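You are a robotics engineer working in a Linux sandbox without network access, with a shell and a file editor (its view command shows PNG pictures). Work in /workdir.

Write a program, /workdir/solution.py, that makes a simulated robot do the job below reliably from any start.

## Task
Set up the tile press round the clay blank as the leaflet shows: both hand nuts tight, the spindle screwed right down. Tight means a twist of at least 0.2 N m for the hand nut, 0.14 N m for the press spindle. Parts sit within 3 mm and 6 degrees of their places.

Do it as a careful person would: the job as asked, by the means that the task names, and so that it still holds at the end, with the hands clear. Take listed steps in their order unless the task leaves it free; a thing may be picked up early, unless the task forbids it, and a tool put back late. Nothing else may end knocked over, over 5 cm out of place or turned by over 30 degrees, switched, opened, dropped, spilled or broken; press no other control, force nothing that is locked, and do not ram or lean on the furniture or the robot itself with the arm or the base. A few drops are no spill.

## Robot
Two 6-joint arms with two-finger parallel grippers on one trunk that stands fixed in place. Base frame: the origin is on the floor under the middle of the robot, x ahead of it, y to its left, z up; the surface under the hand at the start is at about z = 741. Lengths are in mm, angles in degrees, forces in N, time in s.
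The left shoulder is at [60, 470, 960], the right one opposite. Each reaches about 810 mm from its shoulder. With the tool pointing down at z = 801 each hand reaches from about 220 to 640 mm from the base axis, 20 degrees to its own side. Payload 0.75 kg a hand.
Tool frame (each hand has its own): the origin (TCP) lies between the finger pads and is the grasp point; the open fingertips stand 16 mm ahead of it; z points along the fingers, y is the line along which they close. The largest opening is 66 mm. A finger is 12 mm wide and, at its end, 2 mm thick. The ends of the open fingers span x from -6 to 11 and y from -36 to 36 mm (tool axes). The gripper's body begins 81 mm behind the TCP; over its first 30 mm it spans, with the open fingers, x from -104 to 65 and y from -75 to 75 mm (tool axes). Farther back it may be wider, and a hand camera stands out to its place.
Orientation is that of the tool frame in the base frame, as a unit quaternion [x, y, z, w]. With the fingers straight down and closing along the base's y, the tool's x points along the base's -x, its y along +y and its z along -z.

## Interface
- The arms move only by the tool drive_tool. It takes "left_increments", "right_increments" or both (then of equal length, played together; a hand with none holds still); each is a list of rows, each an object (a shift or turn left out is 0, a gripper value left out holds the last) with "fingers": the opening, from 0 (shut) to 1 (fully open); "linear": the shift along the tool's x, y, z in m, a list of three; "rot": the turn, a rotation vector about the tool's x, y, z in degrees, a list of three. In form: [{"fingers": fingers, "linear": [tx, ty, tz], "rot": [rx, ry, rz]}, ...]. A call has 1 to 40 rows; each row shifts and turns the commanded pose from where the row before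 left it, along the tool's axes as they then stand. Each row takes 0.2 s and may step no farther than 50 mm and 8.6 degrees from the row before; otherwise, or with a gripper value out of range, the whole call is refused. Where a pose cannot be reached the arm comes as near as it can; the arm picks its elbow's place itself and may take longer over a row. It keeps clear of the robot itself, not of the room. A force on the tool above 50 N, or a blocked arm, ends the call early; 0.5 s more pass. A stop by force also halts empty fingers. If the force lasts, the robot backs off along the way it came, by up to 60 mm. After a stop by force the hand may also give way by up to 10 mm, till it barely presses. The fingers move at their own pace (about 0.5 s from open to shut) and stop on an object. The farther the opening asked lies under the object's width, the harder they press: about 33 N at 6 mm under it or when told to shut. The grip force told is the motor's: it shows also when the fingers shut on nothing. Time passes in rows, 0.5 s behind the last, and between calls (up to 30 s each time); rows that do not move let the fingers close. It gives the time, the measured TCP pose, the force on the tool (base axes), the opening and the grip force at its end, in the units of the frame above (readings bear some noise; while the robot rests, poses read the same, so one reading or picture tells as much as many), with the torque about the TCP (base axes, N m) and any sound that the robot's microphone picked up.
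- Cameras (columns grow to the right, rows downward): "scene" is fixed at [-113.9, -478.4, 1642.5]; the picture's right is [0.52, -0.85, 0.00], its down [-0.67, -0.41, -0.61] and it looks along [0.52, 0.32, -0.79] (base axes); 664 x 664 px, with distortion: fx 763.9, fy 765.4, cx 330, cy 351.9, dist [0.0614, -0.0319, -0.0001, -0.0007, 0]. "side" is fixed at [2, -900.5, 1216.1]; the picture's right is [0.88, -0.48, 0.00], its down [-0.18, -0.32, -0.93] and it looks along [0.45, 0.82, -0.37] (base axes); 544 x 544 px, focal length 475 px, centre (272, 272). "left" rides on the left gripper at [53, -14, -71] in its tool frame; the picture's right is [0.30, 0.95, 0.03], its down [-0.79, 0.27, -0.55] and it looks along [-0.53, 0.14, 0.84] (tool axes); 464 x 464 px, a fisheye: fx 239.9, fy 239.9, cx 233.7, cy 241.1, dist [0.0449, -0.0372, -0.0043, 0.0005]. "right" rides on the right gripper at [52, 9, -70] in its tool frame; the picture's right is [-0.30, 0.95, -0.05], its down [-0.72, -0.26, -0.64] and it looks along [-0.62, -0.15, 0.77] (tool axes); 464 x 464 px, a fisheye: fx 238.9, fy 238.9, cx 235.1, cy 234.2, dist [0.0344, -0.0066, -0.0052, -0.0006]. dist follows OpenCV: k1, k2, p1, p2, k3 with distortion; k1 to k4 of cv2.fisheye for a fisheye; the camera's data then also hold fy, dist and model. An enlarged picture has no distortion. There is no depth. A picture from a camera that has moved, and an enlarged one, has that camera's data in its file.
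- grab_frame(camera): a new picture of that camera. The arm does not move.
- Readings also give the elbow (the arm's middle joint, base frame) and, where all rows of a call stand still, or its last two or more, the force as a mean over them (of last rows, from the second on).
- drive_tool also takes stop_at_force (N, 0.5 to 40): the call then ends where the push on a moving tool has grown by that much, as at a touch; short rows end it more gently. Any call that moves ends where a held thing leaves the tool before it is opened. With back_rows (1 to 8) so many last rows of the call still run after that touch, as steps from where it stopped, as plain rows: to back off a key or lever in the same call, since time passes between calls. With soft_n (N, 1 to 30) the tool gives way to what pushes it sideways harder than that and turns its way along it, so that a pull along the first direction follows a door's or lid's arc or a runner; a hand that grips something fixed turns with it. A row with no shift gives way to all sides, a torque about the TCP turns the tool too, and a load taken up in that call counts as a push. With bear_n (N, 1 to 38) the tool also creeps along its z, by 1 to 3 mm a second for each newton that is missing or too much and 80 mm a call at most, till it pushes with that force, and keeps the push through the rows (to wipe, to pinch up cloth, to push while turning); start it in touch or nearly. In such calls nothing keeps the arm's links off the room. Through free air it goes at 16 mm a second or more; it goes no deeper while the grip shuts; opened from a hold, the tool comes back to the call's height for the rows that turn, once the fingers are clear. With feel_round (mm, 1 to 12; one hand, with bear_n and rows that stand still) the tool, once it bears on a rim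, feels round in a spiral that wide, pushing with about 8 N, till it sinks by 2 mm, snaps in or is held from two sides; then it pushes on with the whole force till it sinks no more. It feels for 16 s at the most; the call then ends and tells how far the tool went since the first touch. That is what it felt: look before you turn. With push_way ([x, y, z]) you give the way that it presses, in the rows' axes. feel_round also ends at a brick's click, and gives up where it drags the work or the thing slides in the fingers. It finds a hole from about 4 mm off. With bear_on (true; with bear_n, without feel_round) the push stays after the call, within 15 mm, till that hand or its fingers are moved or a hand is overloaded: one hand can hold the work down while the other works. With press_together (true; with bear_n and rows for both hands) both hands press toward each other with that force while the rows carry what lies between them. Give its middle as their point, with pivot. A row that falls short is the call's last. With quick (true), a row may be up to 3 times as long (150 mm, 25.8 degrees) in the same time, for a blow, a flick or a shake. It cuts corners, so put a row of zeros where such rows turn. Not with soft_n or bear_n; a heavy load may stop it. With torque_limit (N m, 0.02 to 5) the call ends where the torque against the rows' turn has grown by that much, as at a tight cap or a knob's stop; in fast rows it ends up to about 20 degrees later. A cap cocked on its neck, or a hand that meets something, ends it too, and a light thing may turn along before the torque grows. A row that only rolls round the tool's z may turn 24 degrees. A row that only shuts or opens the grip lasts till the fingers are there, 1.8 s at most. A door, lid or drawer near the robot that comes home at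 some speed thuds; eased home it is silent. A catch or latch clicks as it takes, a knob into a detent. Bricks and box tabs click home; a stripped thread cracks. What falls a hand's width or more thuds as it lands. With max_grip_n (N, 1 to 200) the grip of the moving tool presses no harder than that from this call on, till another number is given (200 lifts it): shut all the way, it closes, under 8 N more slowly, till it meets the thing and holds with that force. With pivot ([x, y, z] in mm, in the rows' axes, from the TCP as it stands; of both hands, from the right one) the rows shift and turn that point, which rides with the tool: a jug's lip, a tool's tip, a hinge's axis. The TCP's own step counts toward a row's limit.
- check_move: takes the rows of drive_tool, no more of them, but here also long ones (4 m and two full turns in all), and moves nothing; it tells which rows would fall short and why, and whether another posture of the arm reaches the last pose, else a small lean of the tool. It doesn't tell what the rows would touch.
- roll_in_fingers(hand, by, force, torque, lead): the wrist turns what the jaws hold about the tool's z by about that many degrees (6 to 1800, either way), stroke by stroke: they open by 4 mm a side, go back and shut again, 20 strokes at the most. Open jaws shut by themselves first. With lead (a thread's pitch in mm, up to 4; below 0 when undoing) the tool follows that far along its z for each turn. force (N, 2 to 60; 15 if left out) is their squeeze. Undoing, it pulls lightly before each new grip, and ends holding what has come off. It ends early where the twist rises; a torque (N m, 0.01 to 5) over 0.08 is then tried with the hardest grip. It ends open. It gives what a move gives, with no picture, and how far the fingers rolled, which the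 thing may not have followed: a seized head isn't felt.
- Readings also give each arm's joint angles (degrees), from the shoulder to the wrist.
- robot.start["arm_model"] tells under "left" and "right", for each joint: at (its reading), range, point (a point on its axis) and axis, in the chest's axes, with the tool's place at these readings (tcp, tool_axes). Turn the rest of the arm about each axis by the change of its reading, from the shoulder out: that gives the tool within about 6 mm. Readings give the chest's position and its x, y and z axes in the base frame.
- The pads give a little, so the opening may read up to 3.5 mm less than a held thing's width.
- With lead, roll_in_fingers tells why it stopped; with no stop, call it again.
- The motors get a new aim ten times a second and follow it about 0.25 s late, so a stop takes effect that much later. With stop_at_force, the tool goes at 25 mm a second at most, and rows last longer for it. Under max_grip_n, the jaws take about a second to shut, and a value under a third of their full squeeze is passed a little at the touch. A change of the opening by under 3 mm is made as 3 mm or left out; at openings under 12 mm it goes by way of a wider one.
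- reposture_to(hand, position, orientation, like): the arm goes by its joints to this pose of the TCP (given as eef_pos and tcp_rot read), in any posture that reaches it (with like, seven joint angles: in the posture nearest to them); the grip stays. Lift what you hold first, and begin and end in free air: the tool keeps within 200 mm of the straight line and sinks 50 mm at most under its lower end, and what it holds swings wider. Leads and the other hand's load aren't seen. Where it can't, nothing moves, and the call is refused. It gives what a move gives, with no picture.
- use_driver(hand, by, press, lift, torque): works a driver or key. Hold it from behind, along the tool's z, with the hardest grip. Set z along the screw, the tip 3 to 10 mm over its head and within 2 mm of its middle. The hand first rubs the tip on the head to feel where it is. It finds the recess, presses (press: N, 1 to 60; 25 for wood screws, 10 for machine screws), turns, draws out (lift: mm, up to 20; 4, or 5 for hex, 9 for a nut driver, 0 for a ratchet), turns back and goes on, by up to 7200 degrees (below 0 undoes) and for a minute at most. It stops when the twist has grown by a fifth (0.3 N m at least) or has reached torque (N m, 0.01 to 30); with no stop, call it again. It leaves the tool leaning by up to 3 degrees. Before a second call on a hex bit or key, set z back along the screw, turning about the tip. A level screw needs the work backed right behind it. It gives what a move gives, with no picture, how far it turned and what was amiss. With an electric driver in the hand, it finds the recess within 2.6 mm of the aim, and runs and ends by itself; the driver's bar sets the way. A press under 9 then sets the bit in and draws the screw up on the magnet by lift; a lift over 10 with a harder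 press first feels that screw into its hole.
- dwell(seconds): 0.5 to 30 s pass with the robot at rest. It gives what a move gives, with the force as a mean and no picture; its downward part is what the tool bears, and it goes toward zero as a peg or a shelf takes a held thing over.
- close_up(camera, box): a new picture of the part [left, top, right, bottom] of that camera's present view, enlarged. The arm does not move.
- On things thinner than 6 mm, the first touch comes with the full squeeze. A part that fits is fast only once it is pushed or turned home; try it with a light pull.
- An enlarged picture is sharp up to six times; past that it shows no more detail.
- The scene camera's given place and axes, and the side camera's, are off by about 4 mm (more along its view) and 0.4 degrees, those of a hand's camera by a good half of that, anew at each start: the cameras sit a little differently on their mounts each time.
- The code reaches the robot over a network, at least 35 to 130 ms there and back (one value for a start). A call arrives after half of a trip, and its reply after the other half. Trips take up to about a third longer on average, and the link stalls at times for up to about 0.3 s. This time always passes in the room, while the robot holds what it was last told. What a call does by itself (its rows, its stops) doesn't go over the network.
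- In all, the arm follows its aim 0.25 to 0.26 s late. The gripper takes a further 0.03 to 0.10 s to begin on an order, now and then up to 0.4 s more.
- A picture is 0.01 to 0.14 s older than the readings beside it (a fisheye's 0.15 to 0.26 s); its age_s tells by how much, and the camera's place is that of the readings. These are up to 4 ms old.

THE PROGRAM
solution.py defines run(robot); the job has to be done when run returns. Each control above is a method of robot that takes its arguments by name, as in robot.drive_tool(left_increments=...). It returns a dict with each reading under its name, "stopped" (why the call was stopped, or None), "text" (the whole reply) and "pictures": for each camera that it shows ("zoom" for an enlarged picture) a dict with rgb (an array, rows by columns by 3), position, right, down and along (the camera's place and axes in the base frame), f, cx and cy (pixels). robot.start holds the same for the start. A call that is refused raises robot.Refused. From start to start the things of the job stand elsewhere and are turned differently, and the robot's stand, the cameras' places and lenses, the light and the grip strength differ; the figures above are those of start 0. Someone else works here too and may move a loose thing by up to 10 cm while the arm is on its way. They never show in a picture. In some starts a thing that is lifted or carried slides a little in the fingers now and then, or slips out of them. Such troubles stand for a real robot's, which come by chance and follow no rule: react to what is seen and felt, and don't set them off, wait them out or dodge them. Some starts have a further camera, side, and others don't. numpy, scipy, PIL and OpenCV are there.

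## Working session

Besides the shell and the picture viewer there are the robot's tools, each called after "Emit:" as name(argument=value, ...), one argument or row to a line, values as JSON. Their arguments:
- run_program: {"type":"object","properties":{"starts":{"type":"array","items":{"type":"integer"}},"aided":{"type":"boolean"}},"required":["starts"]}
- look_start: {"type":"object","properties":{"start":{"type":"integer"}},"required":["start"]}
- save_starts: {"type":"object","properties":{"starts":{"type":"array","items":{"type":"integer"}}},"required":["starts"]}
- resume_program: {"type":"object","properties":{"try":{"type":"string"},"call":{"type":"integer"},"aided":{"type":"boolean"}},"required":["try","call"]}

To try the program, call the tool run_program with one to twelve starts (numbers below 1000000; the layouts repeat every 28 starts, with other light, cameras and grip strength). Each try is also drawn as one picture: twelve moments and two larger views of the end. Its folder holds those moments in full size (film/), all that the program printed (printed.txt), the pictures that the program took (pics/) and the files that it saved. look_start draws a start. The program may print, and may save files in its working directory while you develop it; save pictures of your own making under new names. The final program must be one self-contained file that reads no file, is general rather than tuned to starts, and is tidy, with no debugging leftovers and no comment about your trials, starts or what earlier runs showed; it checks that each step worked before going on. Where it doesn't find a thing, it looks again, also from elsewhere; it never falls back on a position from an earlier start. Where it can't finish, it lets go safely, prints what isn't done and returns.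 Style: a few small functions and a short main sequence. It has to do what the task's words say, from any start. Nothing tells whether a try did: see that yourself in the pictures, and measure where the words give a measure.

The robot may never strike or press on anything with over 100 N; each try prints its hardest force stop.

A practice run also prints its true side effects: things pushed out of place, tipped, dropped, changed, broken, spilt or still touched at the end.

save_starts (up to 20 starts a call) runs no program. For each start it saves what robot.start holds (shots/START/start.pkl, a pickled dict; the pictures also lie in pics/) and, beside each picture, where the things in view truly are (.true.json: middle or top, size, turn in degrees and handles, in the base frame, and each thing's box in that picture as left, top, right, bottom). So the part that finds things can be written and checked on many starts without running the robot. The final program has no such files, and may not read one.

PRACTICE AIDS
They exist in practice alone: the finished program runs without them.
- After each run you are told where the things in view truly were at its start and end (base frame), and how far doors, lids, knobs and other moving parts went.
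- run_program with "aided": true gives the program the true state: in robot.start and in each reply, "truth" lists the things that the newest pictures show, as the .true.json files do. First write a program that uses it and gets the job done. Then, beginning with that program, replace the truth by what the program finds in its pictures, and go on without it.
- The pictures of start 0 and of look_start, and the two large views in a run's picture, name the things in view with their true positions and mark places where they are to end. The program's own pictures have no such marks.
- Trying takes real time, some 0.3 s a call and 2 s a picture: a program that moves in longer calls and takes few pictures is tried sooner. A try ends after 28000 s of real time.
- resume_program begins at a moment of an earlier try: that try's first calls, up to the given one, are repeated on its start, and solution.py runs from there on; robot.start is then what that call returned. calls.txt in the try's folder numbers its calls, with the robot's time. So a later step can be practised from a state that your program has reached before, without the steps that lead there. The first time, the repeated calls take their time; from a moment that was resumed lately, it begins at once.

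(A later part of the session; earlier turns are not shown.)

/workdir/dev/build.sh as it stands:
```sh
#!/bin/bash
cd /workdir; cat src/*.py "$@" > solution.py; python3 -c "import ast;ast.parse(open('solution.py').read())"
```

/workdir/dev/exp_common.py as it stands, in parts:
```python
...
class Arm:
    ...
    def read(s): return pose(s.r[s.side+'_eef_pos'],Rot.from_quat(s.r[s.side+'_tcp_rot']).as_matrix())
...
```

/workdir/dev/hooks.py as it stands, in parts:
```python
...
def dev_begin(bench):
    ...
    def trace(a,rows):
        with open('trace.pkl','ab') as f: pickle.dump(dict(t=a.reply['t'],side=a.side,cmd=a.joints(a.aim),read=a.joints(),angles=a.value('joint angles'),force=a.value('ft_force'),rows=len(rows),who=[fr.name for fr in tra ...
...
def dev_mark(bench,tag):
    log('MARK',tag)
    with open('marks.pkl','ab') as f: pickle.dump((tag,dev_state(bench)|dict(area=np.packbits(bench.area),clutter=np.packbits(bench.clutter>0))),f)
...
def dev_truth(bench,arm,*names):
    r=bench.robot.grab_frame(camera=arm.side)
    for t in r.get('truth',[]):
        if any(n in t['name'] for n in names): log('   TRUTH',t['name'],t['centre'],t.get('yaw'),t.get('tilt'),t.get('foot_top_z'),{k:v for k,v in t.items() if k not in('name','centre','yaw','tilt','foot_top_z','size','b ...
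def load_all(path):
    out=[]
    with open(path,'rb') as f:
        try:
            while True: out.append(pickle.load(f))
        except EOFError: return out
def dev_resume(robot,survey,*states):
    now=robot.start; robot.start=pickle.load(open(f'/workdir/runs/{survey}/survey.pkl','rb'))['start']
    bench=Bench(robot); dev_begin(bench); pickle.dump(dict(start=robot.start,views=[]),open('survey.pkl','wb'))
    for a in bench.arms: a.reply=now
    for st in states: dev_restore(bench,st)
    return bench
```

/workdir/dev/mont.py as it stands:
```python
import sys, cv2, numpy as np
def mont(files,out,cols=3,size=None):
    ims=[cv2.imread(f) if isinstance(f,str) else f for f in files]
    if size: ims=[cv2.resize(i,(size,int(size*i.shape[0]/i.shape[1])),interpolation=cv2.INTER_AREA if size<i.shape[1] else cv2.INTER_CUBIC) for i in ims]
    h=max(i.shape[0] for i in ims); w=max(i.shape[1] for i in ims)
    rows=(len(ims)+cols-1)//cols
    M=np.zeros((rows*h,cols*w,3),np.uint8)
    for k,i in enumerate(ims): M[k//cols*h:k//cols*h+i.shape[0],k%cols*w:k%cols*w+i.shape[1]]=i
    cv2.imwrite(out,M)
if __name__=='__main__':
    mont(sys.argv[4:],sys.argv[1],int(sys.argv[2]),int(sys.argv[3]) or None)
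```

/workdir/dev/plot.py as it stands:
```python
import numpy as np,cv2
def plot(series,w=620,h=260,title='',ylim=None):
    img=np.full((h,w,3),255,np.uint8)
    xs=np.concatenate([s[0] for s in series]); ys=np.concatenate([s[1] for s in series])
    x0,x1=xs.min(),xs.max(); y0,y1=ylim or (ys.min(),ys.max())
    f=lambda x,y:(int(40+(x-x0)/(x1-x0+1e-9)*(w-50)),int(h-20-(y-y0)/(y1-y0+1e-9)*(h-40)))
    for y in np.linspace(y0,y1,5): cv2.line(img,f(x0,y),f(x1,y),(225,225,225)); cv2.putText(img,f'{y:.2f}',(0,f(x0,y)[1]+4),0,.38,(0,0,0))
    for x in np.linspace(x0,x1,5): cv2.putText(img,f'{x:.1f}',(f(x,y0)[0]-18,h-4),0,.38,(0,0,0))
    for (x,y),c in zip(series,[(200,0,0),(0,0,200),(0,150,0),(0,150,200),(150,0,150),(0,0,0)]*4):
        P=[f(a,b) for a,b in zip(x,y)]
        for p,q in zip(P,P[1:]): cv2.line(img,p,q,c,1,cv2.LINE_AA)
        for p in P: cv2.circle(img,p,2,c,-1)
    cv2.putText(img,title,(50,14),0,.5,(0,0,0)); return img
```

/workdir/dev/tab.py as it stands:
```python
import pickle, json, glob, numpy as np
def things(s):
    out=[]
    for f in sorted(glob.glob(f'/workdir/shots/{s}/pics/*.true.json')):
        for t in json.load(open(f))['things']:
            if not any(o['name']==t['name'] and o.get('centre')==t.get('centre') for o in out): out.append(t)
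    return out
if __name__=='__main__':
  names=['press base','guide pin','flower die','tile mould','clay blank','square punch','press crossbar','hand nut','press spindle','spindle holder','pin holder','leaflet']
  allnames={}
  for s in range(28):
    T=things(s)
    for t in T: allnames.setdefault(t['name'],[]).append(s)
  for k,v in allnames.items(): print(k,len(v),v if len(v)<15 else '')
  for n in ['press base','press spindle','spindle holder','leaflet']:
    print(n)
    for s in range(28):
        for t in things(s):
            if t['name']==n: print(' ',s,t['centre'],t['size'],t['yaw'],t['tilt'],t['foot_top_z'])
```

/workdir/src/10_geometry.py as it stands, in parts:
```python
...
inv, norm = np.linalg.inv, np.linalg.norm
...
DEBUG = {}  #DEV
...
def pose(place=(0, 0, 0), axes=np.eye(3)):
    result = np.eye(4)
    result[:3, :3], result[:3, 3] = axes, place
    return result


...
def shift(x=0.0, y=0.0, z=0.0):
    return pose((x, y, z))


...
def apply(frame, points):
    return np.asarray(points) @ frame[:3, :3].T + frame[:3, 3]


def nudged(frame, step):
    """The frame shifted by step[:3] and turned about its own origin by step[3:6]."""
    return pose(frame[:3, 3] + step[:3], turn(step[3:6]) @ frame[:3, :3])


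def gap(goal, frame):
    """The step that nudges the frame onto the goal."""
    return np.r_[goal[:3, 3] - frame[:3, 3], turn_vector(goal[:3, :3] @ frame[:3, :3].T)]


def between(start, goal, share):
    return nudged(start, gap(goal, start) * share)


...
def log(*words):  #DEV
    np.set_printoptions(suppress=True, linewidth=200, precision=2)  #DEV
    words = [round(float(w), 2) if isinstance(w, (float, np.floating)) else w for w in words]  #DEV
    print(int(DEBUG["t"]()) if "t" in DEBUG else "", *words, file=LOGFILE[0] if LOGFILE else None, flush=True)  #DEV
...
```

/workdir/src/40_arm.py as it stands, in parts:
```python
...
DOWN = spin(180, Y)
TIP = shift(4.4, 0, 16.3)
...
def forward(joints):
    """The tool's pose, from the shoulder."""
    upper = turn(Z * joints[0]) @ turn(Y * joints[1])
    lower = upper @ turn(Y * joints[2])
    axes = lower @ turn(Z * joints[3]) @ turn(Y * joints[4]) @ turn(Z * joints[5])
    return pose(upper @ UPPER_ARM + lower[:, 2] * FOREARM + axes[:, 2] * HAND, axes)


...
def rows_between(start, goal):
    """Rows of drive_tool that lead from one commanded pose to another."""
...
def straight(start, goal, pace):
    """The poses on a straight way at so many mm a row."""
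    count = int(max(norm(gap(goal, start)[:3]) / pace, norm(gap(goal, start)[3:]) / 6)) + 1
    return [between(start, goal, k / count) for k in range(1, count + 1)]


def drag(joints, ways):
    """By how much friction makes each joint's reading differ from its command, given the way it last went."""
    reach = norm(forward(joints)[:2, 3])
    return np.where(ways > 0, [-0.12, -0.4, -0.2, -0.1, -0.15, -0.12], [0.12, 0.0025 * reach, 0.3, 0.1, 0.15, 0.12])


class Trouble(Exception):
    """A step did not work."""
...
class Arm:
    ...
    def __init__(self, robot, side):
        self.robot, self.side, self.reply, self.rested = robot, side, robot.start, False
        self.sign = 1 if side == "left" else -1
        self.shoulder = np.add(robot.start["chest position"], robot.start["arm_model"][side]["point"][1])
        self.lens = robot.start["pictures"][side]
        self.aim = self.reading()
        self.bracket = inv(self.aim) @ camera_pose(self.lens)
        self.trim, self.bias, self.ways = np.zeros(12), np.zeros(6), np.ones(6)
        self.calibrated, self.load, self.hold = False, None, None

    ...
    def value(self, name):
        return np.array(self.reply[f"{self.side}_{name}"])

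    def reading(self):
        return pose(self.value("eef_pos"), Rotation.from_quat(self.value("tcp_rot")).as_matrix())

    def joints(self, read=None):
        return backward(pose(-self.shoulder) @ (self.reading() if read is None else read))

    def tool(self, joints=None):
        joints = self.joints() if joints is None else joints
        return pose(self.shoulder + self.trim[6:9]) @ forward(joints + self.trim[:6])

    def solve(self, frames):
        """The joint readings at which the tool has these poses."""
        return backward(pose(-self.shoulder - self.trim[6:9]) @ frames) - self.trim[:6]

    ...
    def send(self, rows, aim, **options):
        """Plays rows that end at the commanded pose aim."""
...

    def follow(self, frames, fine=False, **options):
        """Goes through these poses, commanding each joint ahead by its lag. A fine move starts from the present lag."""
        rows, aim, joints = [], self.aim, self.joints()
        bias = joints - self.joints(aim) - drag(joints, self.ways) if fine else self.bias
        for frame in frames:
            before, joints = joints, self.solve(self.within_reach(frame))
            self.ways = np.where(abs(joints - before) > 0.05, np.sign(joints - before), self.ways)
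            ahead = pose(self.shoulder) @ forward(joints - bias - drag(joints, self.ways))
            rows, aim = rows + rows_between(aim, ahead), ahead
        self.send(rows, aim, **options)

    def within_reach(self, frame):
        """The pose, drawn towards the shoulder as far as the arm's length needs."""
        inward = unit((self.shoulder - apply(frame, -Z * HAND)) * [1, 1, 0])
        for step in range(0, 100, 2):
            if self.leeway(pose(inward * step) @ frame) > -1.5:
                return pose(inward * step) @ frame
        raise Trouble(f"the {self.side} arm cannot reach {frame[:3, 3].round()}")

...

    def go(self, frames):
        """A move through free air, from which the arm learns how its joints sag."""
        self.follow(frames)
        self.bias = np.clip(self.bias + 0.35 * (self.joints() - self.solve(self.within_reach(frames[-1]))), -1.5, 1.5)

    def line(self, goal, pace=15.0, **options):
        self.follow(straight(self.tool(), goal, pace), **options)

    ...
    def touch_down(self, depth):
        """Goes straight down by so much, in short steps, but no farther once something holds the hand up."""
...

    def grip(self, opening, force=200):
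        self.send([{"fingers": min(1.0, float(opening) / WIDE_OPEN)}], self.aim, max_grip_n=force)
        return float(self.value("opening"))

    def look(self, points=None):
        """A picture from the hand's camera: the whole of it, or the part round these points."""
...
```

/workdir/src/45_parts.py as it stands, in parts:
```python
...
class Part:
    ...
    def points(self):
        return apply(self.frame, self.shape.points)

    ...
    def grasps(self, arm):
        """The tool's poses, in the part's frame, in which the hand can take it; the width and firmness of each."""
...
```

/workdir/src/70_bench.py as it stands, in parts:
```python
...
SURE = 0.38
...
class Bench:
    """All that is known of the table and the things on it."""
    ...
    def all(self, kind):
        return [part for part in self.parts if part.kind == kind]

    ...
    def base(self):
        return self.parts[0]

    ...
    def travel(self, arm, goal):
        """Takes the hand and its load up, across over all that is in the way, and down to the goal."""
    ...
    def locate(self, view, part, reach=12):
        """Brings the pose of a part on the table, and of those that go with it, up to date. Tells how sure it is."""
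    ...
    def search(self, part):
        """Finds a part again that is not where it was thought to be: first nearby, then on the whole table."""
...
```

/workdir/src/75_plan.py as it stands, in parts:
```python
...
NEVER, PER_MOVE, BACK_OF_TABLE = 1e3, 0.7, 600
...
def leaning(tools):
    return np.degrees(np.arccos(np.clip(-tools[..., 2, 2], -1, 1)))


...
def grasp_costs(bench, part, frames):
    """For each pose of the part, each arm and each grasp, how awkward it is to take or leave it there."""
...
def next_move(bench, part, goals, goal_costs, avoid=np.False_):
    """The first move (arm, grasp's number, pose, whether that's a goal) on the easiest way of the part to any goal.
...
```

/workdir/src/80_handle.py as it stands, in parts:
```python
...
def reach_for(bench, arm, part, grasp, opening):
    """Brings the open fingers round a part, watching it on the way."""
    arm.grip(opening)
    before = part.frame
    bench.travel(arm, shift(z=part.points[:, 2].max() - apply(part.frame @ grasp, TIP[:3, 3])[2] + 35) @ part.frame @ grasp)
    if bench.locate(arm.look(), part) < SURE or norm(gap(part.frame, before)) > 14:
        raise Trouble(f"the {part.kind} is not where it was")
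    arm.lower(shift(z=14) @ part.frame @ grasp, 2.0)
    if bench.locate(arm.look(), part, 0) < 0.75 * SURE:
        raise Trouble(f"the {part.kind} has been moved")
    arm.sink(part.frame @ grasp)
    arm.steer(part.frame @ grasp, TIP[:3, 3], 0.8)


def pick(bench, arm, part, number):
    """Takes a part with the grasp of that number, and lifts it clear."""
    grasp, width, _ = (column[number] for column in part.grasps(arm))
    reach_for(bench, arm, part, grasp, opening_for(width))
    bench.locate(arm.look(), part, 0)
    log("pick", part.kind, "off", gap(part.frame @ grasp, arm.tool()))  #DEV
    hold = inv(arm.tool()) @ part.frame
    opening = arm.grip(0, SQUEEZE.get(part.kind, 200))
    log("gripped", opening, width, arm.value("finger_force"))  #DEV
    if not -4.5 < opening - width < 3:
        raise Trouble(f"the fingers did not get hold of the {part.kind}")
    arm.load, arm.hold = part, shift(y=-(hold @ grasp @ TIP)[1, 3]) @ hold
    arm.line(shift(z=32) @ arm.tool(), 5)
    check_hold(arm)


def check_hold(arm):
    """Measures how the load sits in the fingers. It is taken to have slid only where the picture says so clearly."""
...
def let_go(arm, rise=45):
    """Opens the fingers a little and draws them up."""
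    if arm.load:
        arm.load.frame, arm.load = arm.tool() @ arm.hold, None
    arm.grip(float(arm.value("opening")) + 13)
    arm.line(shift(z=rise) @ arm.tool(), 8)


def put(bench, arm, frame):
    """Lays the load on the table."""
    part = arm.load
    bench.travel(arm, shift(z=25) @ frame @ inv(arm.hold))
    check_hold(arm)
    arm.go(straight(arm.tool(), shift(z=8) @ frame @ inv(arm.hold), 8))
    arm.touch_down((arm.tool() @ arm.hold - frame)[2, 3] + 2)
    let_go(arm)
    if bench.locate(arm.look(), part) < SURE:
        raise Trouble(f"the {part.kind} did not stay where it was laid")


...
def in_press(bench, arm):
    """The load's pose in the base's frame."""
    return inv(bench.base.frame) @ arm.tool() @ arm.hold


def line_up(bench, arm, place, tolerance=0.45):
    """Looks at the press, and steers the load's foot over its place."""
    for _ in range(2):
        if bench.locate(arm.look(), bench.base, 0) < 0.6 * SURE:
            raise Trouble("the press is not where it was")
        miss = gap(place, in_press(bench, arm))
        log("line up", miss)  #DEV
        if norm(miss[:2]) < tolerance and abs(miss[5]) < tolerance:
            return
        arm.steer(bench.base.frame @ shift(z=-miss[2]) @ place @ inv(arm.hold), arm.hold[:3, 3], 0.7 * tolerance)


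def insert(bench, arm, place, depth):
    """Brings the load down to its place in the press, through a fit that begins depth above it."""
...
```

```bash
cd /workdir && cat >> dev/off.py <<'E'
exec(open('/workdir/dev/hooks.py').read())
def show_trace(run,t0,t1):
    T=load_all(f'/workdir/runs/{run}/trace.pkl'); f=lambda v:' '.join(f'{x:5.2f}' for x in v)
    for a,b in zip(T,T[1:]):
        if t0<=b['t']<=t1: print(f"{b['t']:.0f}",[w for w in b['who'] if w not in('follow','line')][-1][:6].ljust(6),b['rows'],'dcmd',f((b['cmd']-a['cmd'])[:5]),'| lag',f((b['read']-b['cmd'])[:5]),'| dtip',' '.join(f'{x:4.1f}' for x in b['tip']-a['tip']))
E
cat runs/015_start1/log.txt | grep -E "lined|probe" | tr -s ' ' | cut -c1-100
```

```text
229 lined [-0.3 -0.28 12.54 -0.19 0.15 -0.06]
232 probe 11.28 [-1.01 -0.36 0.81 -0.18 0.4 -0.17] [ 0.1 -0.3 1.7]
280 lined [ 0.63 0.02 9.29 -0.87 0.17 -0.15]
281 probe 11.28 [-0.7 -0.13 8.65 -0.9 0.54 -0. ] [-0.6 -0.3 2. ]
287 lined [ 0.32 -0.24 12.47 -0.3 -0.24 0.31]
290 probe 11.28 [ 0.09 -0.49 0.43 -0.39 -0.03 0.3 ] [-0.2 -1.7 1.7]
321 lined [-0.36 0.04 31.89 0.41 0.21 0.12]
328 probe 31.96 [ 0.57 -0.23 -0.25 0.41 0.21 0.12] [ 0.4 -0.4 1.4]
371 lined [ 0.78 -0.83 22.44 -0.01 0.29 -0.09]
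372 probe 23.5 [-0.24 -0.92 21.02 -0.04 0.65 -0.09] [0.4 0.3 0.3]
379 lined [ 0.36 0.18 24.28 -0.02 -0.37 0.33]
384 probe 23.5 [-1.75 0.83 0.63 0.15 -0.18 0.22] [-1.1 0.5 1. ]
```

```bash
cd /workdir && python3 - <<'E'
exec(open('/workdir/dev/off.py').read())
show_trace('015_start1',262,290); print(); show_trace('015_start1',354,384)
E
```

```text
264 go     2 dcmd -0.42  1.64  0.52  0.23 -2.29 | lag  0.69 -0.71  0.14  0.29  0.58 | dtip  1.0 -0.6 -15.1
265 sink   2 dcmd -0.35  0.56  0.38  0.28 -1.34 | lag  0.49 -0.56 -0.16  0.46  0.55 | dtip  0.5 -3.6 -6.1
266 steer  1 dcmd -0.00  0.00  0.00  0.23  0.67 | lag  0.41 -0.60  0.20  0.47 -0.36 | dtip -1.1  0.9 -1.1
268 steer  1 dcmd  0.00  0.00  0.00  0.17  0.07 | lag  0.32 -0.60  0.46  0.46 -0.39 | dtip -1.6  1.1 -1.0
269 steer  1 dcmd  0.00  0.00  0.00  0.23 -0.61 | lag  0.35 -0.56  0.37  0.57  0.12 | dtip  1.5  0.5 -0.0
270 steer  1 dcmd -0.00  0.00  0.00 -0.30 -0.14 | lag  0.29 -0.58  0.42  1.04  0.17 | dtip  0.1  0.0 -0.0
270 steer  1 dcmd  0.00  0.00 -0.00 -0.13 -0.11 | lag  0.36 -0.61  0.40  0.68  0.17 | dtip -0.1 -1.2  0.2
271 steer  1 dcmd  0.00  0.00  0.00  0.34  0.02 | lag  0.36 -0.62  0.42  0.34  0.14 | dtip -0.1 -0.0 -0.0
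272 steer  1 dcmd  0.00  0.00  0.00  0.16  0.00 | lag  0.35 -0.59  0.43  0.60  0.10 | dtip  0.8  1.1 -0.3
273 steer  1 dcmd  0.00  0.00  0.00 -0.38 -0.01 | lag  0.33 -0.38  0.45  0.58  0.13 | dtip -1.5 -0.6 -1.6
275 steer  1 dcmd  0.00  0.00  0.00  0.36 -0.18 | lag  0.33 -0.37  0.43  0.66  0.32 | dtip  0.9  1.1  0.0
276 steer  1 dcmd  0.00  0.00 -0.00 -0.39 -0.18 | lag  0.34 -0.39  0.47  0.57 -0.14 | dtip  0.9 -2.5 -0.3
277 steer  1 dcmd  0.00  0.00 -0.00  0.39  0.59 | lag  0.35 -0.36  0.46  0.48 -0.07 | dtip -1.4  2.4  0.1
278 steer  1 dcmd  0.00  0.00 -0.00 -0.27 -0.55 | lag  0.29 -0.37  0.57  0.85  0.17 | dtip  0.3 -0.4 -0.4
278 steer  1 dcmd  0.00  0.00 -0.00 -0.04 -0.14 | lag  0.22 -0.41  0.65  0.90  0.18 | dtip -0.2 -0.5 -0.0
279 steer  1 dcmd -0.00 -0.00  0.00  0.27 -0.11 | lag  0.28 -0.43  0.72  0.60 -0.27 | dtip  1.5 -0.7 -0.3
280 steer  1 dcmd -0.00  0.00  0.00 -0.01  0.55 | lag  0.27 -0.32  0.55  0.63 -0.15 | dtip -1.3  1.0  0.1
281 touch_ 2 dcmd  0.00  0.54  0.12  0.01 -0.96 | lag  0.27 -0.83  0.49  0.62  0.36 | dtip  1.0 -0.7 -0.6
283 insert 5 dcmd  0.50 -3.65 -1.51 -1.05  4.37 | lag  0.01  0.77  1.25  0.76 -0.39 | dtip -2.7  0.8 19.2
285 go     1 dcmd -0.10  2.53  0.41  0.45 -1.83 | lag  0.08 -0.92  0.73  0.35  0.25 | dtip  2.3 -1.9 -6.2
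286 sink   2 dcmd  0.14  0.84  0.74  0.12 -0.89 | lag -0.02 -0.59  0.04  0.60  0.39 | dtip  0.1  1.7 -9.1
288 touch_ 2 dcmd  0.00  0.48  0.12  0.01 -0.59 | lag -0.07 -0.65  0.13  0.64  0.25 | dtip -0.1 -0.2 -4.1
289 touch_ 2 dcmd  0.05  0.56 -0.00 -0.03 -0.46 | lag -0.06 -0.74  0.22  0.68  0.14 | dtip  0.3  0.3 -4.0

356 go     2 dcmd  0.25  1.58  0.54  0.05 -2.01 | lag -0.06 -0.42 -0.12  0.87  0.41 | dtip  0.5  2.0 -14.8
357 sink   2 dcmd -0.01  0.51  0.55 -0.24 -1.29 | lag -0.07 -0.34  0.01  0.89  0.24 | dtip -0.9 -0.4 -7.8
359 steer  1 dcmd  0.00  0.00  0.00  0.31 -0.14 | lag  0.02 -0.39  0.29  0.37 -0.02 | dtip -0.1  0.1 -0.8
360 steer  1 dcmd  0.00  0.00  0.00  0.00 -0.12 | lag  0.07 -0.35  0.23  0.37  0.11 | dtip  0.4  0.2 -0.1
361 steer  1 dcmd  0.00  0.00 -0.00 -0.29 -0.07 | lag  0.06 -0.38  0.32  0.70  0.02 | dtip  0.1 -0.0 -0.1
362 steer  1 dcmd  0.00  0.00  0.00 -0.11 -0.05 | lag  0.06 -0.38  0.32  0.81  0.07 | dtip  0.0  0.0  0.0
362 steer  1 dcmd  0.00  0.00  0.00 -0.11 -0.05 | lag  0.06 -0.38  0.32  0.92  0.11 | dtip  0.0  0.0  0.0
363 steer  1 dcmd  0.00  0.00  0.00 -0.11 -0.05 | lag  0.06 -0.38  0.32  1.03  0.16 | dtip  0.0  0.0  0.0
364 steer  1 dcmd  0.00  0.00  0.00 -0.11 -0.05 | lag  0.10 -0.31  0.22  0.58  0.21 | dtip -0.5 -1.5 -0.1
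366 steer  1 dcmd  0.00  0.00  0.00  0.49  0.39 | lag  0.07 -0.33  0.27  0.65 -0.18 | dtip  0.7  1.4 -0.1
367 steer  1 dcmd  0.00  0.00 -0.00 -0.29  0.03 | lag  0.06 -0.38  0.35  0.99 -0.35 | dtip  0.1 -0.0 -0.0
368 steer  1 dcmd -0.00  0.00 -0.00 -0.11  0.06 | lag  0.09 -0.38  0.41  0.63 -0.35 | dtip -1.2 -0.7 -0.2
368 steer  1 dcmd  0.00  0.00  0.00  0.40 -0.36 | lag  0.05 -0.39  0.45  0.69 -0.13 | dtip  0.9  0.8 -0.1
369 steer  1 dcmd  0.00  0.00  0.00 -0.29 -0.01 | lag  0.06 -0.38  0.43  0.99 -0.11 | dtip  0.1  0.0 -0.0
370 steer  1 dcmd  0.00  0.00  0.00 -0.10  0.01 | lag  0.08 -0.33  0.43  0.66 -0.17 | dtip -0.7 -1.0 -0.4
371 steer  1 dcmd -0.00  0.00 -0.00  0.40  0.02 | lag  0.13 -0.29  0.58  0.65 -0.28 | dtip  0.3  1.8 -1.0
372 touch_ 3 dcmd  0.00  0.59  0.21 -0.00 -0.80 | lag  0.13 -0.79  0.54  0.65 -0.09 | dtip  0.8 -0.6 -1.4
374 insert 5 dcmd  0.08 -3.65 -1.68  0.16  4.17 | lag  0.18  1.03  1.32  0.59 -0.30 | dtip -2.8  3.6 18.7
376 go     1 dcmd -0.22  2.71  0.17 -0.24 -1.42 | lag  0.40 -0.89  1.02  0.79  0.19 | dtip  1.9 -1.4 -5.8
377 sink   3 dcmd -0.23  1.04 -0.17 -0.08 -0.97 | lag  0.33 -0.59  1.06  0.90  0.21 | dtip -0.5 -2.4 -10.1
378 steer  1 dcmd -0.00  0.00  0.00  0.25 -0.23 | lag  0.33 -0.53  0.99  0.63  0.45 | dtip  0.2 -0.2 -0.2
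380 touch_ 2 dcmd -0.00  0.50  0.69 -0.00 -0.69 | lag  0.25 -0.63  0.24  0.64  0.43 | dtip  1.2 -1.7 -3.0
382 touch_ 3 dcmd  0.39  0.60  0.32 -0.09 -0.70 | lag -0.10 -0.73  0.61  0.85 -0.02 | dtip -0.9  1.5 -7.0
383 touch_ 2 dcmd  0.11  0.62 -0.70 -0.41 -0.23 | lag -0.05 -0.76  1.25  0.83  0.05 | dtip -0.5  0.4 -4.4
384 touch_ 2 dcmd -0.06  0.56  0.00  0.41 -0.74 | lag  0.09 -0.55  1.03  0.81  0.36 | dtip  1.8  1.0 -5.2
```

```bash
cd /workdir && cat > dev/x_rep.py <<'E'

def run(robot):
    bench=Bench(robot); dev_begin(bench); rng=np.random.default_rng(1); out=[]
    A=bench.arms
    def play(paths):
        rows=[]
        for a,path in zip(A,paths):
            r=[]
            for q in path:
                f=pose(a.shoulder)@forward(q); r+=rows_between(a.aim,f); a.aim=f
            rows.append(r)
        n=max(map(len,rows)); rows=[r+[{}]*(n-len(r)) for r in rows]
        rep=robot.drive_tool(left_increments=rows[0],right_increments=rows[1])
        for a in A: a.reply=rep
    pre=np.array([.8,0,-1,-1.5,0,1.5]); di=np.array([.6,0,1,1,0,1]); di2=np.array([.6,0,1,1,1,1])
    def style(k,a,T):
        q=lambda h:a.solve(shift(z=h)@T)
        if k==0: return [q(h) for h in (12,22,16,12,8,4,0)]
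        if k==1: return [q(h)+pre*h/16 for h in (12,22,16,12,8,4,0)]
        if k==2: return [q(h)+di*w for h,w in zip((12,22,16,12,9,6,3,0),(-1,1,-.8,.6,-.45,.3,-.15,0))]
        if k==3: return [q(h)+pre*h/16 for h in (12,22,16,8,0)]
        if k==4: return [q(h)+pre*h/16 for h in (12,22,16,12,9,7,5,3.5,2,1,0)]
        if k==5: return [q(h)+2.5*pre*h/16 for h in (12,22,16,12,8,4,0)]
        if k==6: return [q(h)+di2*w for h,w in zip((12,22,16,12,9,7,5,4,3,2,1,0),(-1,1,-.8,.7,-.6,.5,-.4,.32,-.25,.17,-.1,0))]
    for p,(x,y,z) in enumerate([(440,140,910),(330,260,910)]):
        Ts=[pose((x,y*a.sign,z))@DOWN for a in A]
        for a,T in zip(A,Ts): a.line(T,25)
        for k in range(7):
            for n in range(10):
                G=[pose(np.r_[rng.uniform(-2,2,2),0])@T for T in Ts]
                play([style(k,a,T) for a,T in zip(A,G)]); r=[(a.joints()-a.solve(T),gap(a.tool()@shift(z=30),T@shift(z=30))) for a,T in zip(A,G)]
                robot.dwell(seconds=.5); m=(1,3)[n%2]
                play([[a.solve(shift(z=-7*(i+1)/m)@T) for i in range(m)] for a,T in zip(A,G)])
                for i,(a,T) in enumerate(zip(A,G)): T=shift(z=-7)@T; out.append((p,k,i,m,*r[i],a.joints()-a.solve(T),gap(a.tool()@shift(z=30),T@shift(z=30))))
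    pickle.dump(out,open('rep.pkl','wb'))
E
dev/build.sh dev/hooks.py dev/x_rep.py
cat > dev/t_rep.py <<'E'
import pickle,glob,numpy as np,sys
np.set_printoptions(suppress=True,precision=2,linewidth=200)
for f in sorted(glob.glob(f'/workdir/runs/{sys.argv[1]}_*/rep.pkl')):
    D=pickle.load(open(f,'rb')); print(f)
    for k in sorted({d[1] for d in D}):
        J=[];P=[];C={1:[],3:[]}
        for p in (0,1):
            for i in (0,1):
                d=[x for x in D if x[:3]==(p,k,i)]
                J.append(np.var([x[4] for x in d],0,ddof=1)); P.append(np.var([x[5] for x in d],0,ddof=1))
                for x in d: C[x[3]].append(x[7]-x[5])
        P=np.mean(P,0); print(k,'joint sd',np.mean(J,0)**.5,'xy rms %.2f z %.2f yaw %.2f'%((P[0]+P[1])**.5,P[2]**.5,P[5]**.5),'on: xy change fast %.2f slow %.2f'%tuple(np.mean(np.sum(np.array(C[m])[:,:2]**2,1))**.5 for m in(1,3)))
E
```

```text
(no output)
```

Emit:
run_program(
  starts=[1,9],
  aided=true,
)

```text
start 1: the program ran to its end; ended at 623 s after 424 calls; force stops 0; side effects: none; picture: runs/016_start1/film.png
truly, at the start (base frame, mm): press base middle [492.0, 138.0, 806.0], turned -41.0 degrees; guide pin middle [290.0, 263.0, 773.0], turned 55.0 degrees; guide pin middle [298.0, 226.0, 773.0], turned -46.0 degrees; flower die middle [365.0, 464.0, 753.0], turned -167.0 degrees; tile mould middle [476.0, 347.0, 756.0], turned -17.0 degrees; clay blank middle [360.0, 368.0, 752.0], turned -114.0 degrees; square punch middle [503.0, -29.0, 760.0], turned 32.0 degrees; press crossbar middle [321.0, 99.0, 756.0], turned -77.0 degrees; hand nut middle [336.0, -95.0, 754.0], turned -5.0 degrees; hand nut middle [354.0, -140.0, 754.0], turned -66.0 degrees; press spindle middle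 [418.0, -137.0, 762.0], turned -180.0 degrees; spindle holder middle [551.0, -127.0, 766.0], turned -71.0 degrees; pin holder middle [294.0, 245.0, 756.0], turned -78.0 degrees; folded orange t-shirt middle [413.0, 669.0, 777.0]
truly, at the end (base frame, mm): press base middle [492.0, 138.0, 806.0], turned -41.0 degrees; guide pin middle [290.0, 263.0, 773.0], turned 55.0 degrees; guide pin middle [298.0, 226.0, 773.0], turned -46.0 degrees; flower die middle [365.0, 464.0, 753.0], turned -167.0 degrees; tile mould middle [476.0, 347.0, 756.0], turned -17.0 degrees; clay blank middle [360.0, 368.0, 752.0], turned -114.0 degrees; square punch middle [503.0, -29.0, 760.0], turned 32.0 degrees; press crossbar middle [321.0, 99.0, 756.0], turned -77.0 degrees; hand nut middle [336.0, -95.0, 754.0], turned -5.0 degrees; hand nut middle [354.0, -140.0, 754.0], turned -66.0 degrees; press spindle middle [418.0, -137.0, 762.0], turned -180.0 degrees; pin holder middle [294.0, 245.0, 756.0], turned -78.0 degrees; spindle holder middle [551.0, -127.0, 766.0], turned -71.0 degrees; folded orange t-shirt middle [413.0, 669.0, 777.0]; folded orange t-shirt middle [405.0, 667.0, 757.0]

start 9: the program ran to its end; ended at 593 s after 424 calls; force stops 0; side effects: none; picture: runs/016_start9/film.png
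truly, at the start (base frame, mm): press base middle [518.0, 22.0, 799.0], turned -91.0 degrees; guide pin middle [327.0, 292.0, 765.0], turned -62.0 degrees; guide pin middle [346.0, 257.0, 765.0], turned -62.0 degrees; flower die middle [570.0, 299.0, 744.0], turned 83.0 degrees; tile mould middle [427.0, 273.0, 747.0], turned 124.0 degrees; clay blank middle [346.0, 421.0, 743.0], turned 148.0 degrees; square punch middle [613.0, -166.0, 751.0], turned 158.0 degrees; press crossbar middle [334.0, 61.0, 747.0], turned 110.0 degrees; hand nut middle [357.0, -79.0, 745.0], turned -10.0 degrees; hand nut middle [283.0, -160.0, 745.0], turned 157.0 degrees; press spindle middle [393.0, -158.0, 753.0], turned 105.0 degrees; pin holder middle [336.0, 275.0, 747.0], turned -62.0 degrees; spindle holder middle [521.0, -135.0, 772.0], turned -96.0 degrees
truly, at the end (base frame, mm): press base middle [518.0, 22.0, 799.0], turned -91.0 degrees; guide pin middle [327.0, 292.0, 765.0], turned -62.0 degrees; guide pin middle [346.0, 257.0, 765.0], turned -62.0 degrees; flower die middle [570.0, 299.0, 744.0], turned 83.0 degrees; tile mould middle [427.0, 273.0, 747.0], turned 124.0 degrees; clay blank middle [346.0, 421.0, 743.0], turned 148.0 degrees; square punch middle [613.0, -166.0, 751.0], turned 158.0 degrees; press crossbar middle [334.0, 61.0, 747.0], turned 110.0 degrees; hand nut middle [357.0, -79.0, 745.0], turned -10.0 degrees; hand nut middle [283.0, -160.0, 745.0], turned 157.0 degrees; press spindle middle [393.0, -158.0, 753.0], turned 105.0 degrees; pin holder middle [336.0, 275.0, 747.0], turned -62.0 degrees; spindle holder middle [521.0, -135.0, 772.0], turned -96.0 degrees; leaflet middle [773.0, 165.0, 864.0], turned -83.0 degrees
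```

```bash
cd /workdir && python3 dev/t_rep.py 016
```

```text
/workdir/runs/016_start1/rep.pkl
0 joint sd [0.13 0.21 0.22 0.04 0.13 0.12] xy rms 1.23 z 1.81 yaw 0.05 on: xy change fast 0.86 slow 1.00
1 joint sd [0.09 0.22 0.29 0.13 0.24 0.19] xy rms 1.05 z 1.78 yaw 0.14 on: xy change fast 0.84 slow 1.16
2 joint sd [0.11 0.19 0.25 0.09 0.2  0.14] xy rms 1.08 z 1.53 yaw 0.12 on: xy change fast 0.69 slow 0.63
3 joint sd [0.13 0.22 0.31 0.12 0.27 0.2 ] xy rms 1.16 z 1.93 yaw 0.12 on: xy change fast 0.86 slow 1.13
4 joint sd [0.1  0.23 0.27 0.15 0.23 0.23] xy rms 0.90 z 1.71 yaw 0.15 on: xy change fast 0.87 slow 1.10
5 joint sd [0.11 0.21 0.27 0.12 0.23 0.22] xy rms 1.26 z 1.93 yaw 0.16 on: xy change fast 0.91 slow 1.08
6 joint sd [0.11 0.17 0.24 0.08 0.24 0.14] xy rms 1.06 z 1.74 yaw 0.11 on: xy change fast 1.13 slow 0.88
/workdir/runs/016_start9/rep.pkl
0 joint sd [0.11 0.18 0.14 0.04 0.12 0.1 ] xy rms 0.98 z 1.39 yaw 0.08 on: xy change fast 0.82 slow 0.76
1 joint sd [0.11 0.19 0.22 0.14 0.2  0.22] xy rms 0.89 z 1.71 yaw 0.12 on: xy change fast 0.61 slow 0.74
2 joint sd [0.09 0.18 0.17 0.1  0.15 0.16] xy rms 0.84 z 1.56 yaw 0.09 on: xy change fast 0.64 slow 0.50
3 joint sd [0.1  0.2  0.24 0.11 0.23 0.19] xy rms 0.90 z 1.45 yaw 0.16 on: xy change fast 0.66 slow 0.84
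4 joint sd [0.1  0.2  0.21 0.16 0.21 0.21] xy rms 0.70 z 1.73 yaw 0.13 on: xy change fast 0.78 slow 0.73
5 joint sd [0.09 0.19 0.23 0.13 0.2  0.16] xy rms 0.82 z 1.67 yaw 0.15 on: xy change fast 0.77 slow 0.75
6 joint sd [0.07 0.17 0.21 0.09 0.24 0.19] xy rms 0.77 z 1.76 yaw 0.14 on: xy change fast 0.65 slow 0.87
```

```bash
cd /workdir && python3 - <<'E'
import pickle,numpy as np,sys,cv2
sys.path.insert(0,'dev')
from plot import plot
from mont import mont
D=pickle.load(open('runs/016_start1/rep.pkl','rb'))
ims=[]
for j in range(6):
    d=[x for x in D if x[2]==0 and x[0]==0]; n=np.arange(len(d))
    ims.append(plot([(n,np.array([x[4][j] for x in d])),(n+.4,np.array([x[6][j] for x in d]))],h=200,title=f'j{j+1}'))
mont(ims,'/tmp/m.png',2)
np.set_printoptions(suppress=True,precision=2)
R=[]
for p in(0,1):
  for i in(0,1):
    for k in range(1,6):
        e=np.array([x[4] for x in D if x[:3]==(p,k,i)]); R.append(e-e.mean(0))
print(np.corrcoef(np.vstack(R).T))
E
```

```text
[[ 1.    0.05 -0.13 -0.42  0.12  0.68]
 [ 0.05  1.   -0.42  0.06  0.36  0.04]
 [-0.13 -0.42  1.    0.18 -0.84 -0.17]
 [-0.42  0.06  0.18  1.   -0.14 -0.47]
 [ 0.12  0.36 -0.84 -0.14  1.    0.14]
 [ 0.68  0.04 -0.17 -0.47  0.14  1.  ]]
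```

View /tmp/m.png

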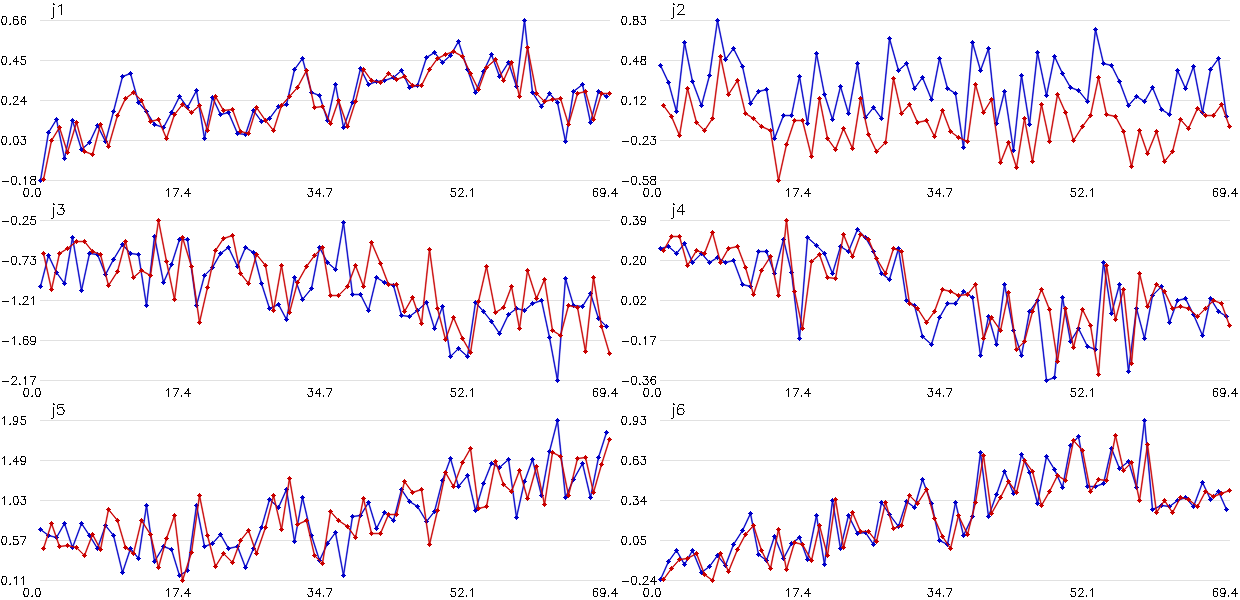

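```bash
cd /workdir && python3 - <<'E'
import pickle,numpy as np,sys,cv2
sys.path.insert(0,'dev')
from plot import plot
from mont import mont
np.set_printoptions(suppress=True,precision=2,linewidth=200)
ims=[]
for s in (1,9):
  D=pickle.load(open(f'runs/016_start{s}/rep.pkl','rb'))
  for i in (0,1):
    e=np.array([x[5] for x in D if x[2]==i]); n=np.arange(len(e))
    ims.append(plot([(n,e[:,k]) for k in range(3)],h=220,title=f'{s} {i} xyz')); ims.append(plot([(n,e[:,k]) for k in range(3,6)],h=220,title='rot'))
mont(ims,'/tmp/m.png',2)
exec(open('/workdir/dev/off.py').read())
T=load_all('runs/015_start1/trace.pkl')
for b in T[60:72]: print(b['read'],b['angles'])
E
sed -n 1,200p /workdir/dev/x_fric.py | head -30 | cut -c1-200
```

```text
[-36.46  26.88  96.02   0.78  62.8   -2.12] [36.5 26.8  0.  96.1 -0.8 62.9  2.1]
[ -0.02  14.73 124.08  -2.07  46.07 -17.07] [  0.   14.8   0.  124.1   2.2  46.1  16.9]
[ -0.02  17.81 125.45  -1.83  41.32 -17.03] [  0.   17.8   0.  125.5   1.8  41.3  16.9]
[ -0.05  19.12 125.9   -1.87  39.45 -16.99] [  0.   19.1   0.  125.9   1.8  39.5  16.9]
[ -0.57  21.38 126.13  -1.29  37.14 -17.47] [  0.5  21.4   0.  126.2   1.4  37.   17.4]
[ -0.56  21.43 126.19  -0.9   36.94 -18.  ] [  0.5  21.4   0.  126.2   0.9  37.   17.9]
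[ -0.55  21.48 126.12  -0.92  37.07 -17.87] [  0.5  21.5   0.  126.2   0.9  37.   17.9]
[ -0.57  16.38 125.68  -1.08  42.24 -17.81] [  0.6  16.4   0.  125.7   1.1  42.2  17.9]
[-37.52  32.19  86.25   1.19  66.7   -2.12] [37.5 32.2  0.  86.3 -1.2 66.7  2.1]
[-37.16  33.64  86.82   1.25  64.67  -1.81] [37.1 33.7  0.  86.8 -1.2 64.7  1.8]
[-36.8   34.56  86.84   0.7   64.16  -1.68] [36.8 34.6  0.  86.8 -0.7 64.2  1.7]
[-36.7   34.54  86.89   0.28  63.51  -1.17] [36.7 34.6  0.  86.9 -0.3 63.4  1.2]

import pickle
def run(robot):
    out=[]
    arms=[Arm(robot,s) for s in ('left','right')]
    for a in arms: a.swing(a.rest_pose())
    a=arms[1]
    def go(cmd,n=1,wait=0):
        T=pose(a.shoulder)@forward(cmd)[0]; rows=[]; aim=a.aim
        for k in range(1,n+1):
            t=between(a.aim,T,k/n); rows+=rows_between(aim,t); aim=t
        a.send(rows+[{"linear":[0,0,0]}]*wait,T); out.append((tag,a.reply['t'],cmd.copy(),a.joints(),a.value('joint angles'),a.value('ft_force'),a.value('wrist_torque')))
    for p,T in enumerate((pose((480,-250,900))@DOWN,pose((330,-350,880))@DOWN)):
        a.swing(T); cmd=a.joints(a.aim)
        st=np.array([.05,.12,.12,.1,.1,.1])
        tag=(p,'ramp')
        for s,n in ((1,24),(-1,26),(1,24)):
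            for k in range(n): cmd=cmd+s*st; go(cmd)
        tag=(p,'wait')
        for k in range(3): go(cmd,1,8)
        tag=(p,'big')
        for n in (1,4,12):
            for s in (-1,1):
                cmd=cmd+s*st*25; go(cmd,n); go(cmd)
    pickle.dump(out,open('fr.pkl','wb')); print(a.value('tcp_rot'),a.value('eef_pos'))
```

View /tmp/m.png

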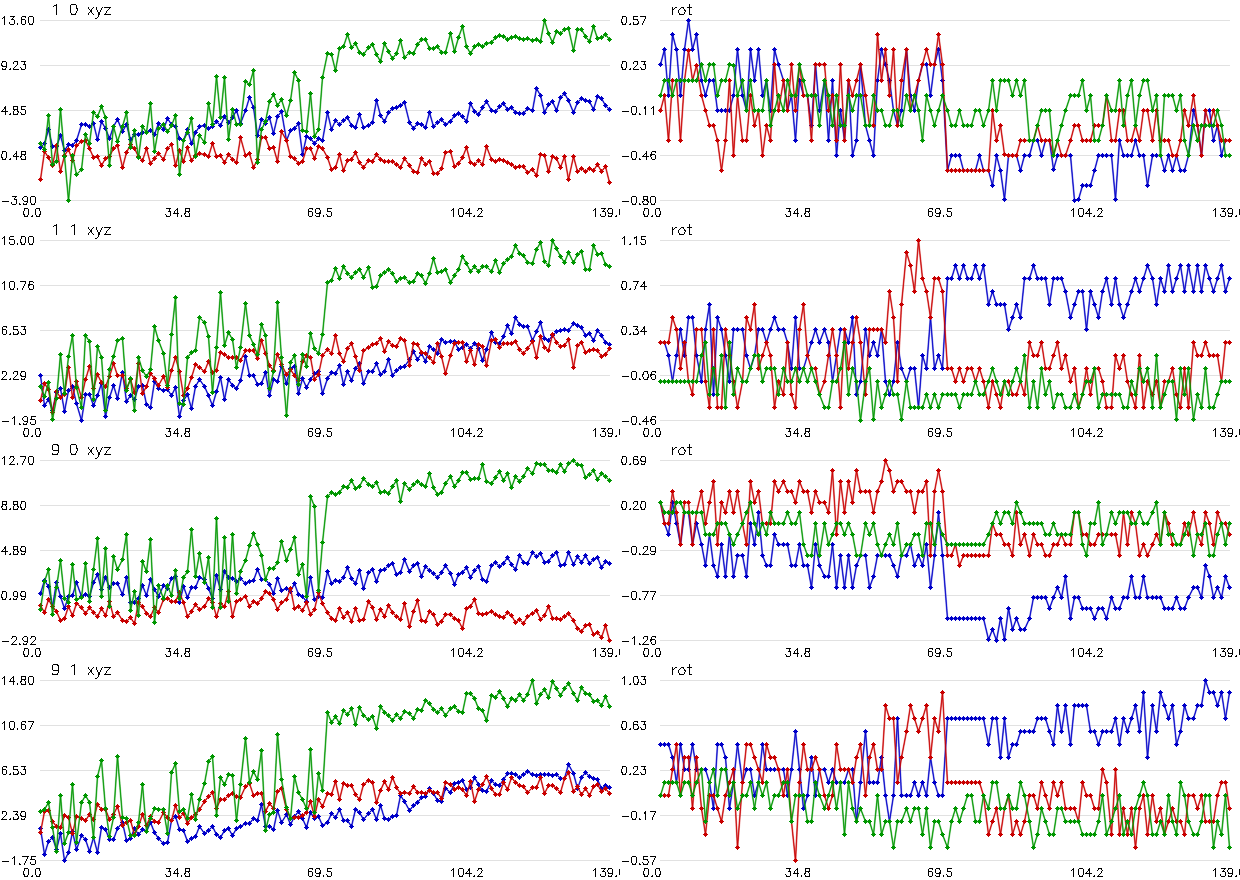

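```bash
cd /workdir && python3 - <<'E'
p='/workdir/src/40_arm.py'; s=open(p).read()
s=s.replace("self.trim, self.bias, self.ways = np.zeros(12), np.zeros(6), np.ones(6)","self.trim, self.ways = np.zeros(12), np.ones(6)")
a=s.index("    def follow(self"); b=s.index("    def within_reach(")
s=s[:a]+'''    def follow(self, frames, **options):
        """Goes through these poses, commanding each joint ahead by its lag."""
        rows, aim, joints = [], self.aim, self.joints()
        for frame in frames:
            before, joints = joints, self.solve(self.within_reach(frame))
            self.ways = np.where(abs(joints - before) > 0.05, np.sign(joints - before), self.ways)
            ahead = self.command(joints)
            rows, aim = rows + rows_between(aim, ahead), ahead
        self.send(rows, aim, **options)

    def command(self, joints):
        return pose(self.shoulder) @ forward(joints - drag(joints, self.ways))

    def push(self, steps):
        """Moves the command by each of these nudges from where it is now: for moves in touch with something."""
        aims = [self.aim] + [nudged(self.aim, np.asarray(step, float)) for step in steps]
        self.send([row for a, b in zip(aims, aims[1:]) for row in rows_between(a, b)], aims[-1])

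'''+s[b:]
a=s.index("    def go(self"); b=s.index("    def grip(self")
s=s[:a]+'''    def go(self, frames, trust=1.0):
        """A move through free air, from which the arm learns how far it comes to rest off its command."""
        self.follow(frames)
        self.aim = between(self.aim, self.command(self.joints()), trust)

    def line(self, goal, pace=15.0, **options):
        self.follow(straight(self.tool(), goal, pace), **options)

    def descent(self, goal, height):
        """A way straight down to a pose from at least this height: shorter moves stick and jump."""
        top = shift(z=max(height, self.tool()[2, 3] - goal[2, 3] - 6)) @ goal
        return straight(self.tool(), top, 10) + straight(top, goal, 4.5)

    def lower(self, goal, tolerance):
        """Comes down to a pose through free air, and does so again while the fingertips land too far off."""
        for _ in range(4):
            self.go(self.descent(goal, 12), 0.7)
            miss = gap(goal @ TIP, self.tool() @ TIP)
            log("   lower", miss)  #DEV
            if norm(miss[:3] * [1, 1, 0.5]) < tolerance:
                return

    def wiggle(self, radius, twist=0.0):
        """Rubs round in a widening and narrowing spiral, turning to and fro by the twist."""
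        sizes, angles = np.interp(range(17), (0, 6, 13, 16), (0.4, 1, 1, 0)), np.arange(17) * 1.15
        self.push(sizes[:, None] * np.c_[radius * np.cos(angles), radius * np.sin(angles), np.zeros((17, 3)), twist * np.sin(1.6 * angles)])

'''+s[b:]
open(p,'w').write(s)
p='/workdir/dev/hooks.py'; s=open(p).read()
s=s.replace("'bias',","")
open(p,'w').write(s)
p='/workdir/src/80_handle.py'; s=open(p).read()
a=s.index("    arm.lower(shift(z=14)"); b=s.index("def pick(")
s=s[:a]+'''    for height, tolerance in ((part.points[:, 2].max() - apply(part.frame @ grasp, TIP[:3, 3])[2] + 8, 3.0), (0, 1.5)):
        arm.lower(shift(z=height) @ part.frame @ grasp, tolerance)
        if bench.locate(arm.look(), part, 0) < 0.75 * SURE:
            raise Trouble(f"the {part.kind} has been moved")


'''+s[b:]
s=s.replace('''    bench.locate(arm.look(), part, 0)
    log("pick"''','''    log("pick"''')
s=s.replace('''    arm.go(straight(arm.tool(), shift(z=8) @ frame @ inv(arm.hold), 8))
    arm.touch_down((arm.tool() @ arm.hold - frame)[2, 3] + 2)
''','''    arm.lower(shift(z=9) @ frame @ inv(arm.hold), 5.0)
    arm.line(shift(z=-3) @ frame @ inv(arm.hold), 4)
''')
a=s.index("def line_up(")
s=s[:a]+'''def work_in(bench, arm, place, height):
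    """Wiggles the load, which bears on something, till it has sunk to this height over its place."""
    for radius in (0, 2.0, 3.0, 4.0):
        if radius:
            arm.push([(0, 0, -1.5, 0, 0, 0)])
            arm.wiggle(radius, radius * 25 / np.ptp(arm.load.shape.points))
        log("work", radius, gap(in_press(bench, arm), place), arm.value("ft_force"))  #DEV
        if in_press(bench, arm)[2, 3] - place[2, 3] < height:
            return True
    return False


def insert(bench, arm, place, depth):
    """Brings the load down to its place in the press, through a fit that begins depth above it."""
    def goal(height):
        return bench.base.frame @ shift(z=height) @ place @ inv(arm.hold)

    bench.travel(arm, goal(depth + 25))
    for _ in range(3):
        check_hold(arm)
        if bench.locate(arm.look(), bench.base) < 0.75 * SURE:
            raise Trouble("the press is not where it was")
        arm.lower(goal(depth + 6), 1.2)
        bench.locate(arm.look(), bench.base, 0)
        log("lined", depth, gap(in_press(bench, arm), place), arm.value("ft_force"))  #DEV
        arm.follow(arm.descent(goal(depth + 4), 12) + straight(goal(depth + 4), goal(max(depth - 8, -3)), 3))
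        if work_in(bench, arm, place, max(depth - 3, depth / 2)):
            if depth > 6:
                arm.push(np.outer(np.linspace(0, 4 - depth, int(depth / 4) + 1)[1:], (0, 0, 1, 0, 0, 0)))
            if work_in(bench, arm, place, 3) or DEBUG.get("any"):
                return
        if DEBUG.get("any"): return  #DEV
        arm.line(goal(depth + 25), 5)
    raise Trouble(f"the {arm.load.kind} does not go in")
'''
open(p,'w').write(s)
E
cat > dev/x_ins.py <<'E'

def run(robot):
    bench=dev_resume(robot,'011_start1',load_all('/workdir/runs/011_start1/marks.pkl')[-1][1],load_all('/workdir/runs/011_start1/snaps.pkl')[-1]['state'])
    try:
        for a in bench.arms: a.aim=a.reading()
        s=bench.scale
        for kind,x,z,entry,drop in [("pin",-37.7,7.5,20,0),("pin",37.7,7.5,20,0),("die",0,20,53.5,0),("mould",0,29,53.5,0),("clay",0,33,49,11.5),("punch",0,44,49,0),("crossbar",0,95,124,0),("nut",-75,110.3,124,0)]:
            part=[p for p in bench.all(kind) if p.place is None][0]
            places=[shift(x*s,0,(z+drop)*s)@t for t in part.twins]
            for _ in range(6):
                goals=[bench.base.frame@p for p in places]
                c=grasp_costs(bench,part,goals)+NEVER*~part.grasps(bench.arms[0])[2]
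                if kind=='nut': c+=NEVER*(leaning(part.known_grasps[0])>1); DEBUG['any']=1
                arm,g,frame,last=next_move(bench,part,goals,c)
                try: pick(bench,arm,part,g)
                except Trouble as e: log('TROUBLE',e); let_go(arm); bench.search(part); continue
                if last: break
                put(bench,arm,frame)
            place=places[[frame is g_ for g_ in goals].index(True)]
            insert(bench,arm,place,(entry-z-drop)*s)
            if kind=='nut': dev_mark(bench,'nut on'); break
            let_go(arm)
            part.place=shift(z=-drop*s)@place; part.frame=bench.base.frame@part.place
            bench.locate(arm.look(),bench.base,0); dev_truth(bench,arm,{'pin':'guide'}.get(kind,kind)); dev_mark(bench,kind)
    except Exception: log(traceback.format_exc()); print(traceback.format_exc()[-600:])
E
dev/build.sh dev/hooks.py dev/x_ins.py
```

```text
(no output)
```

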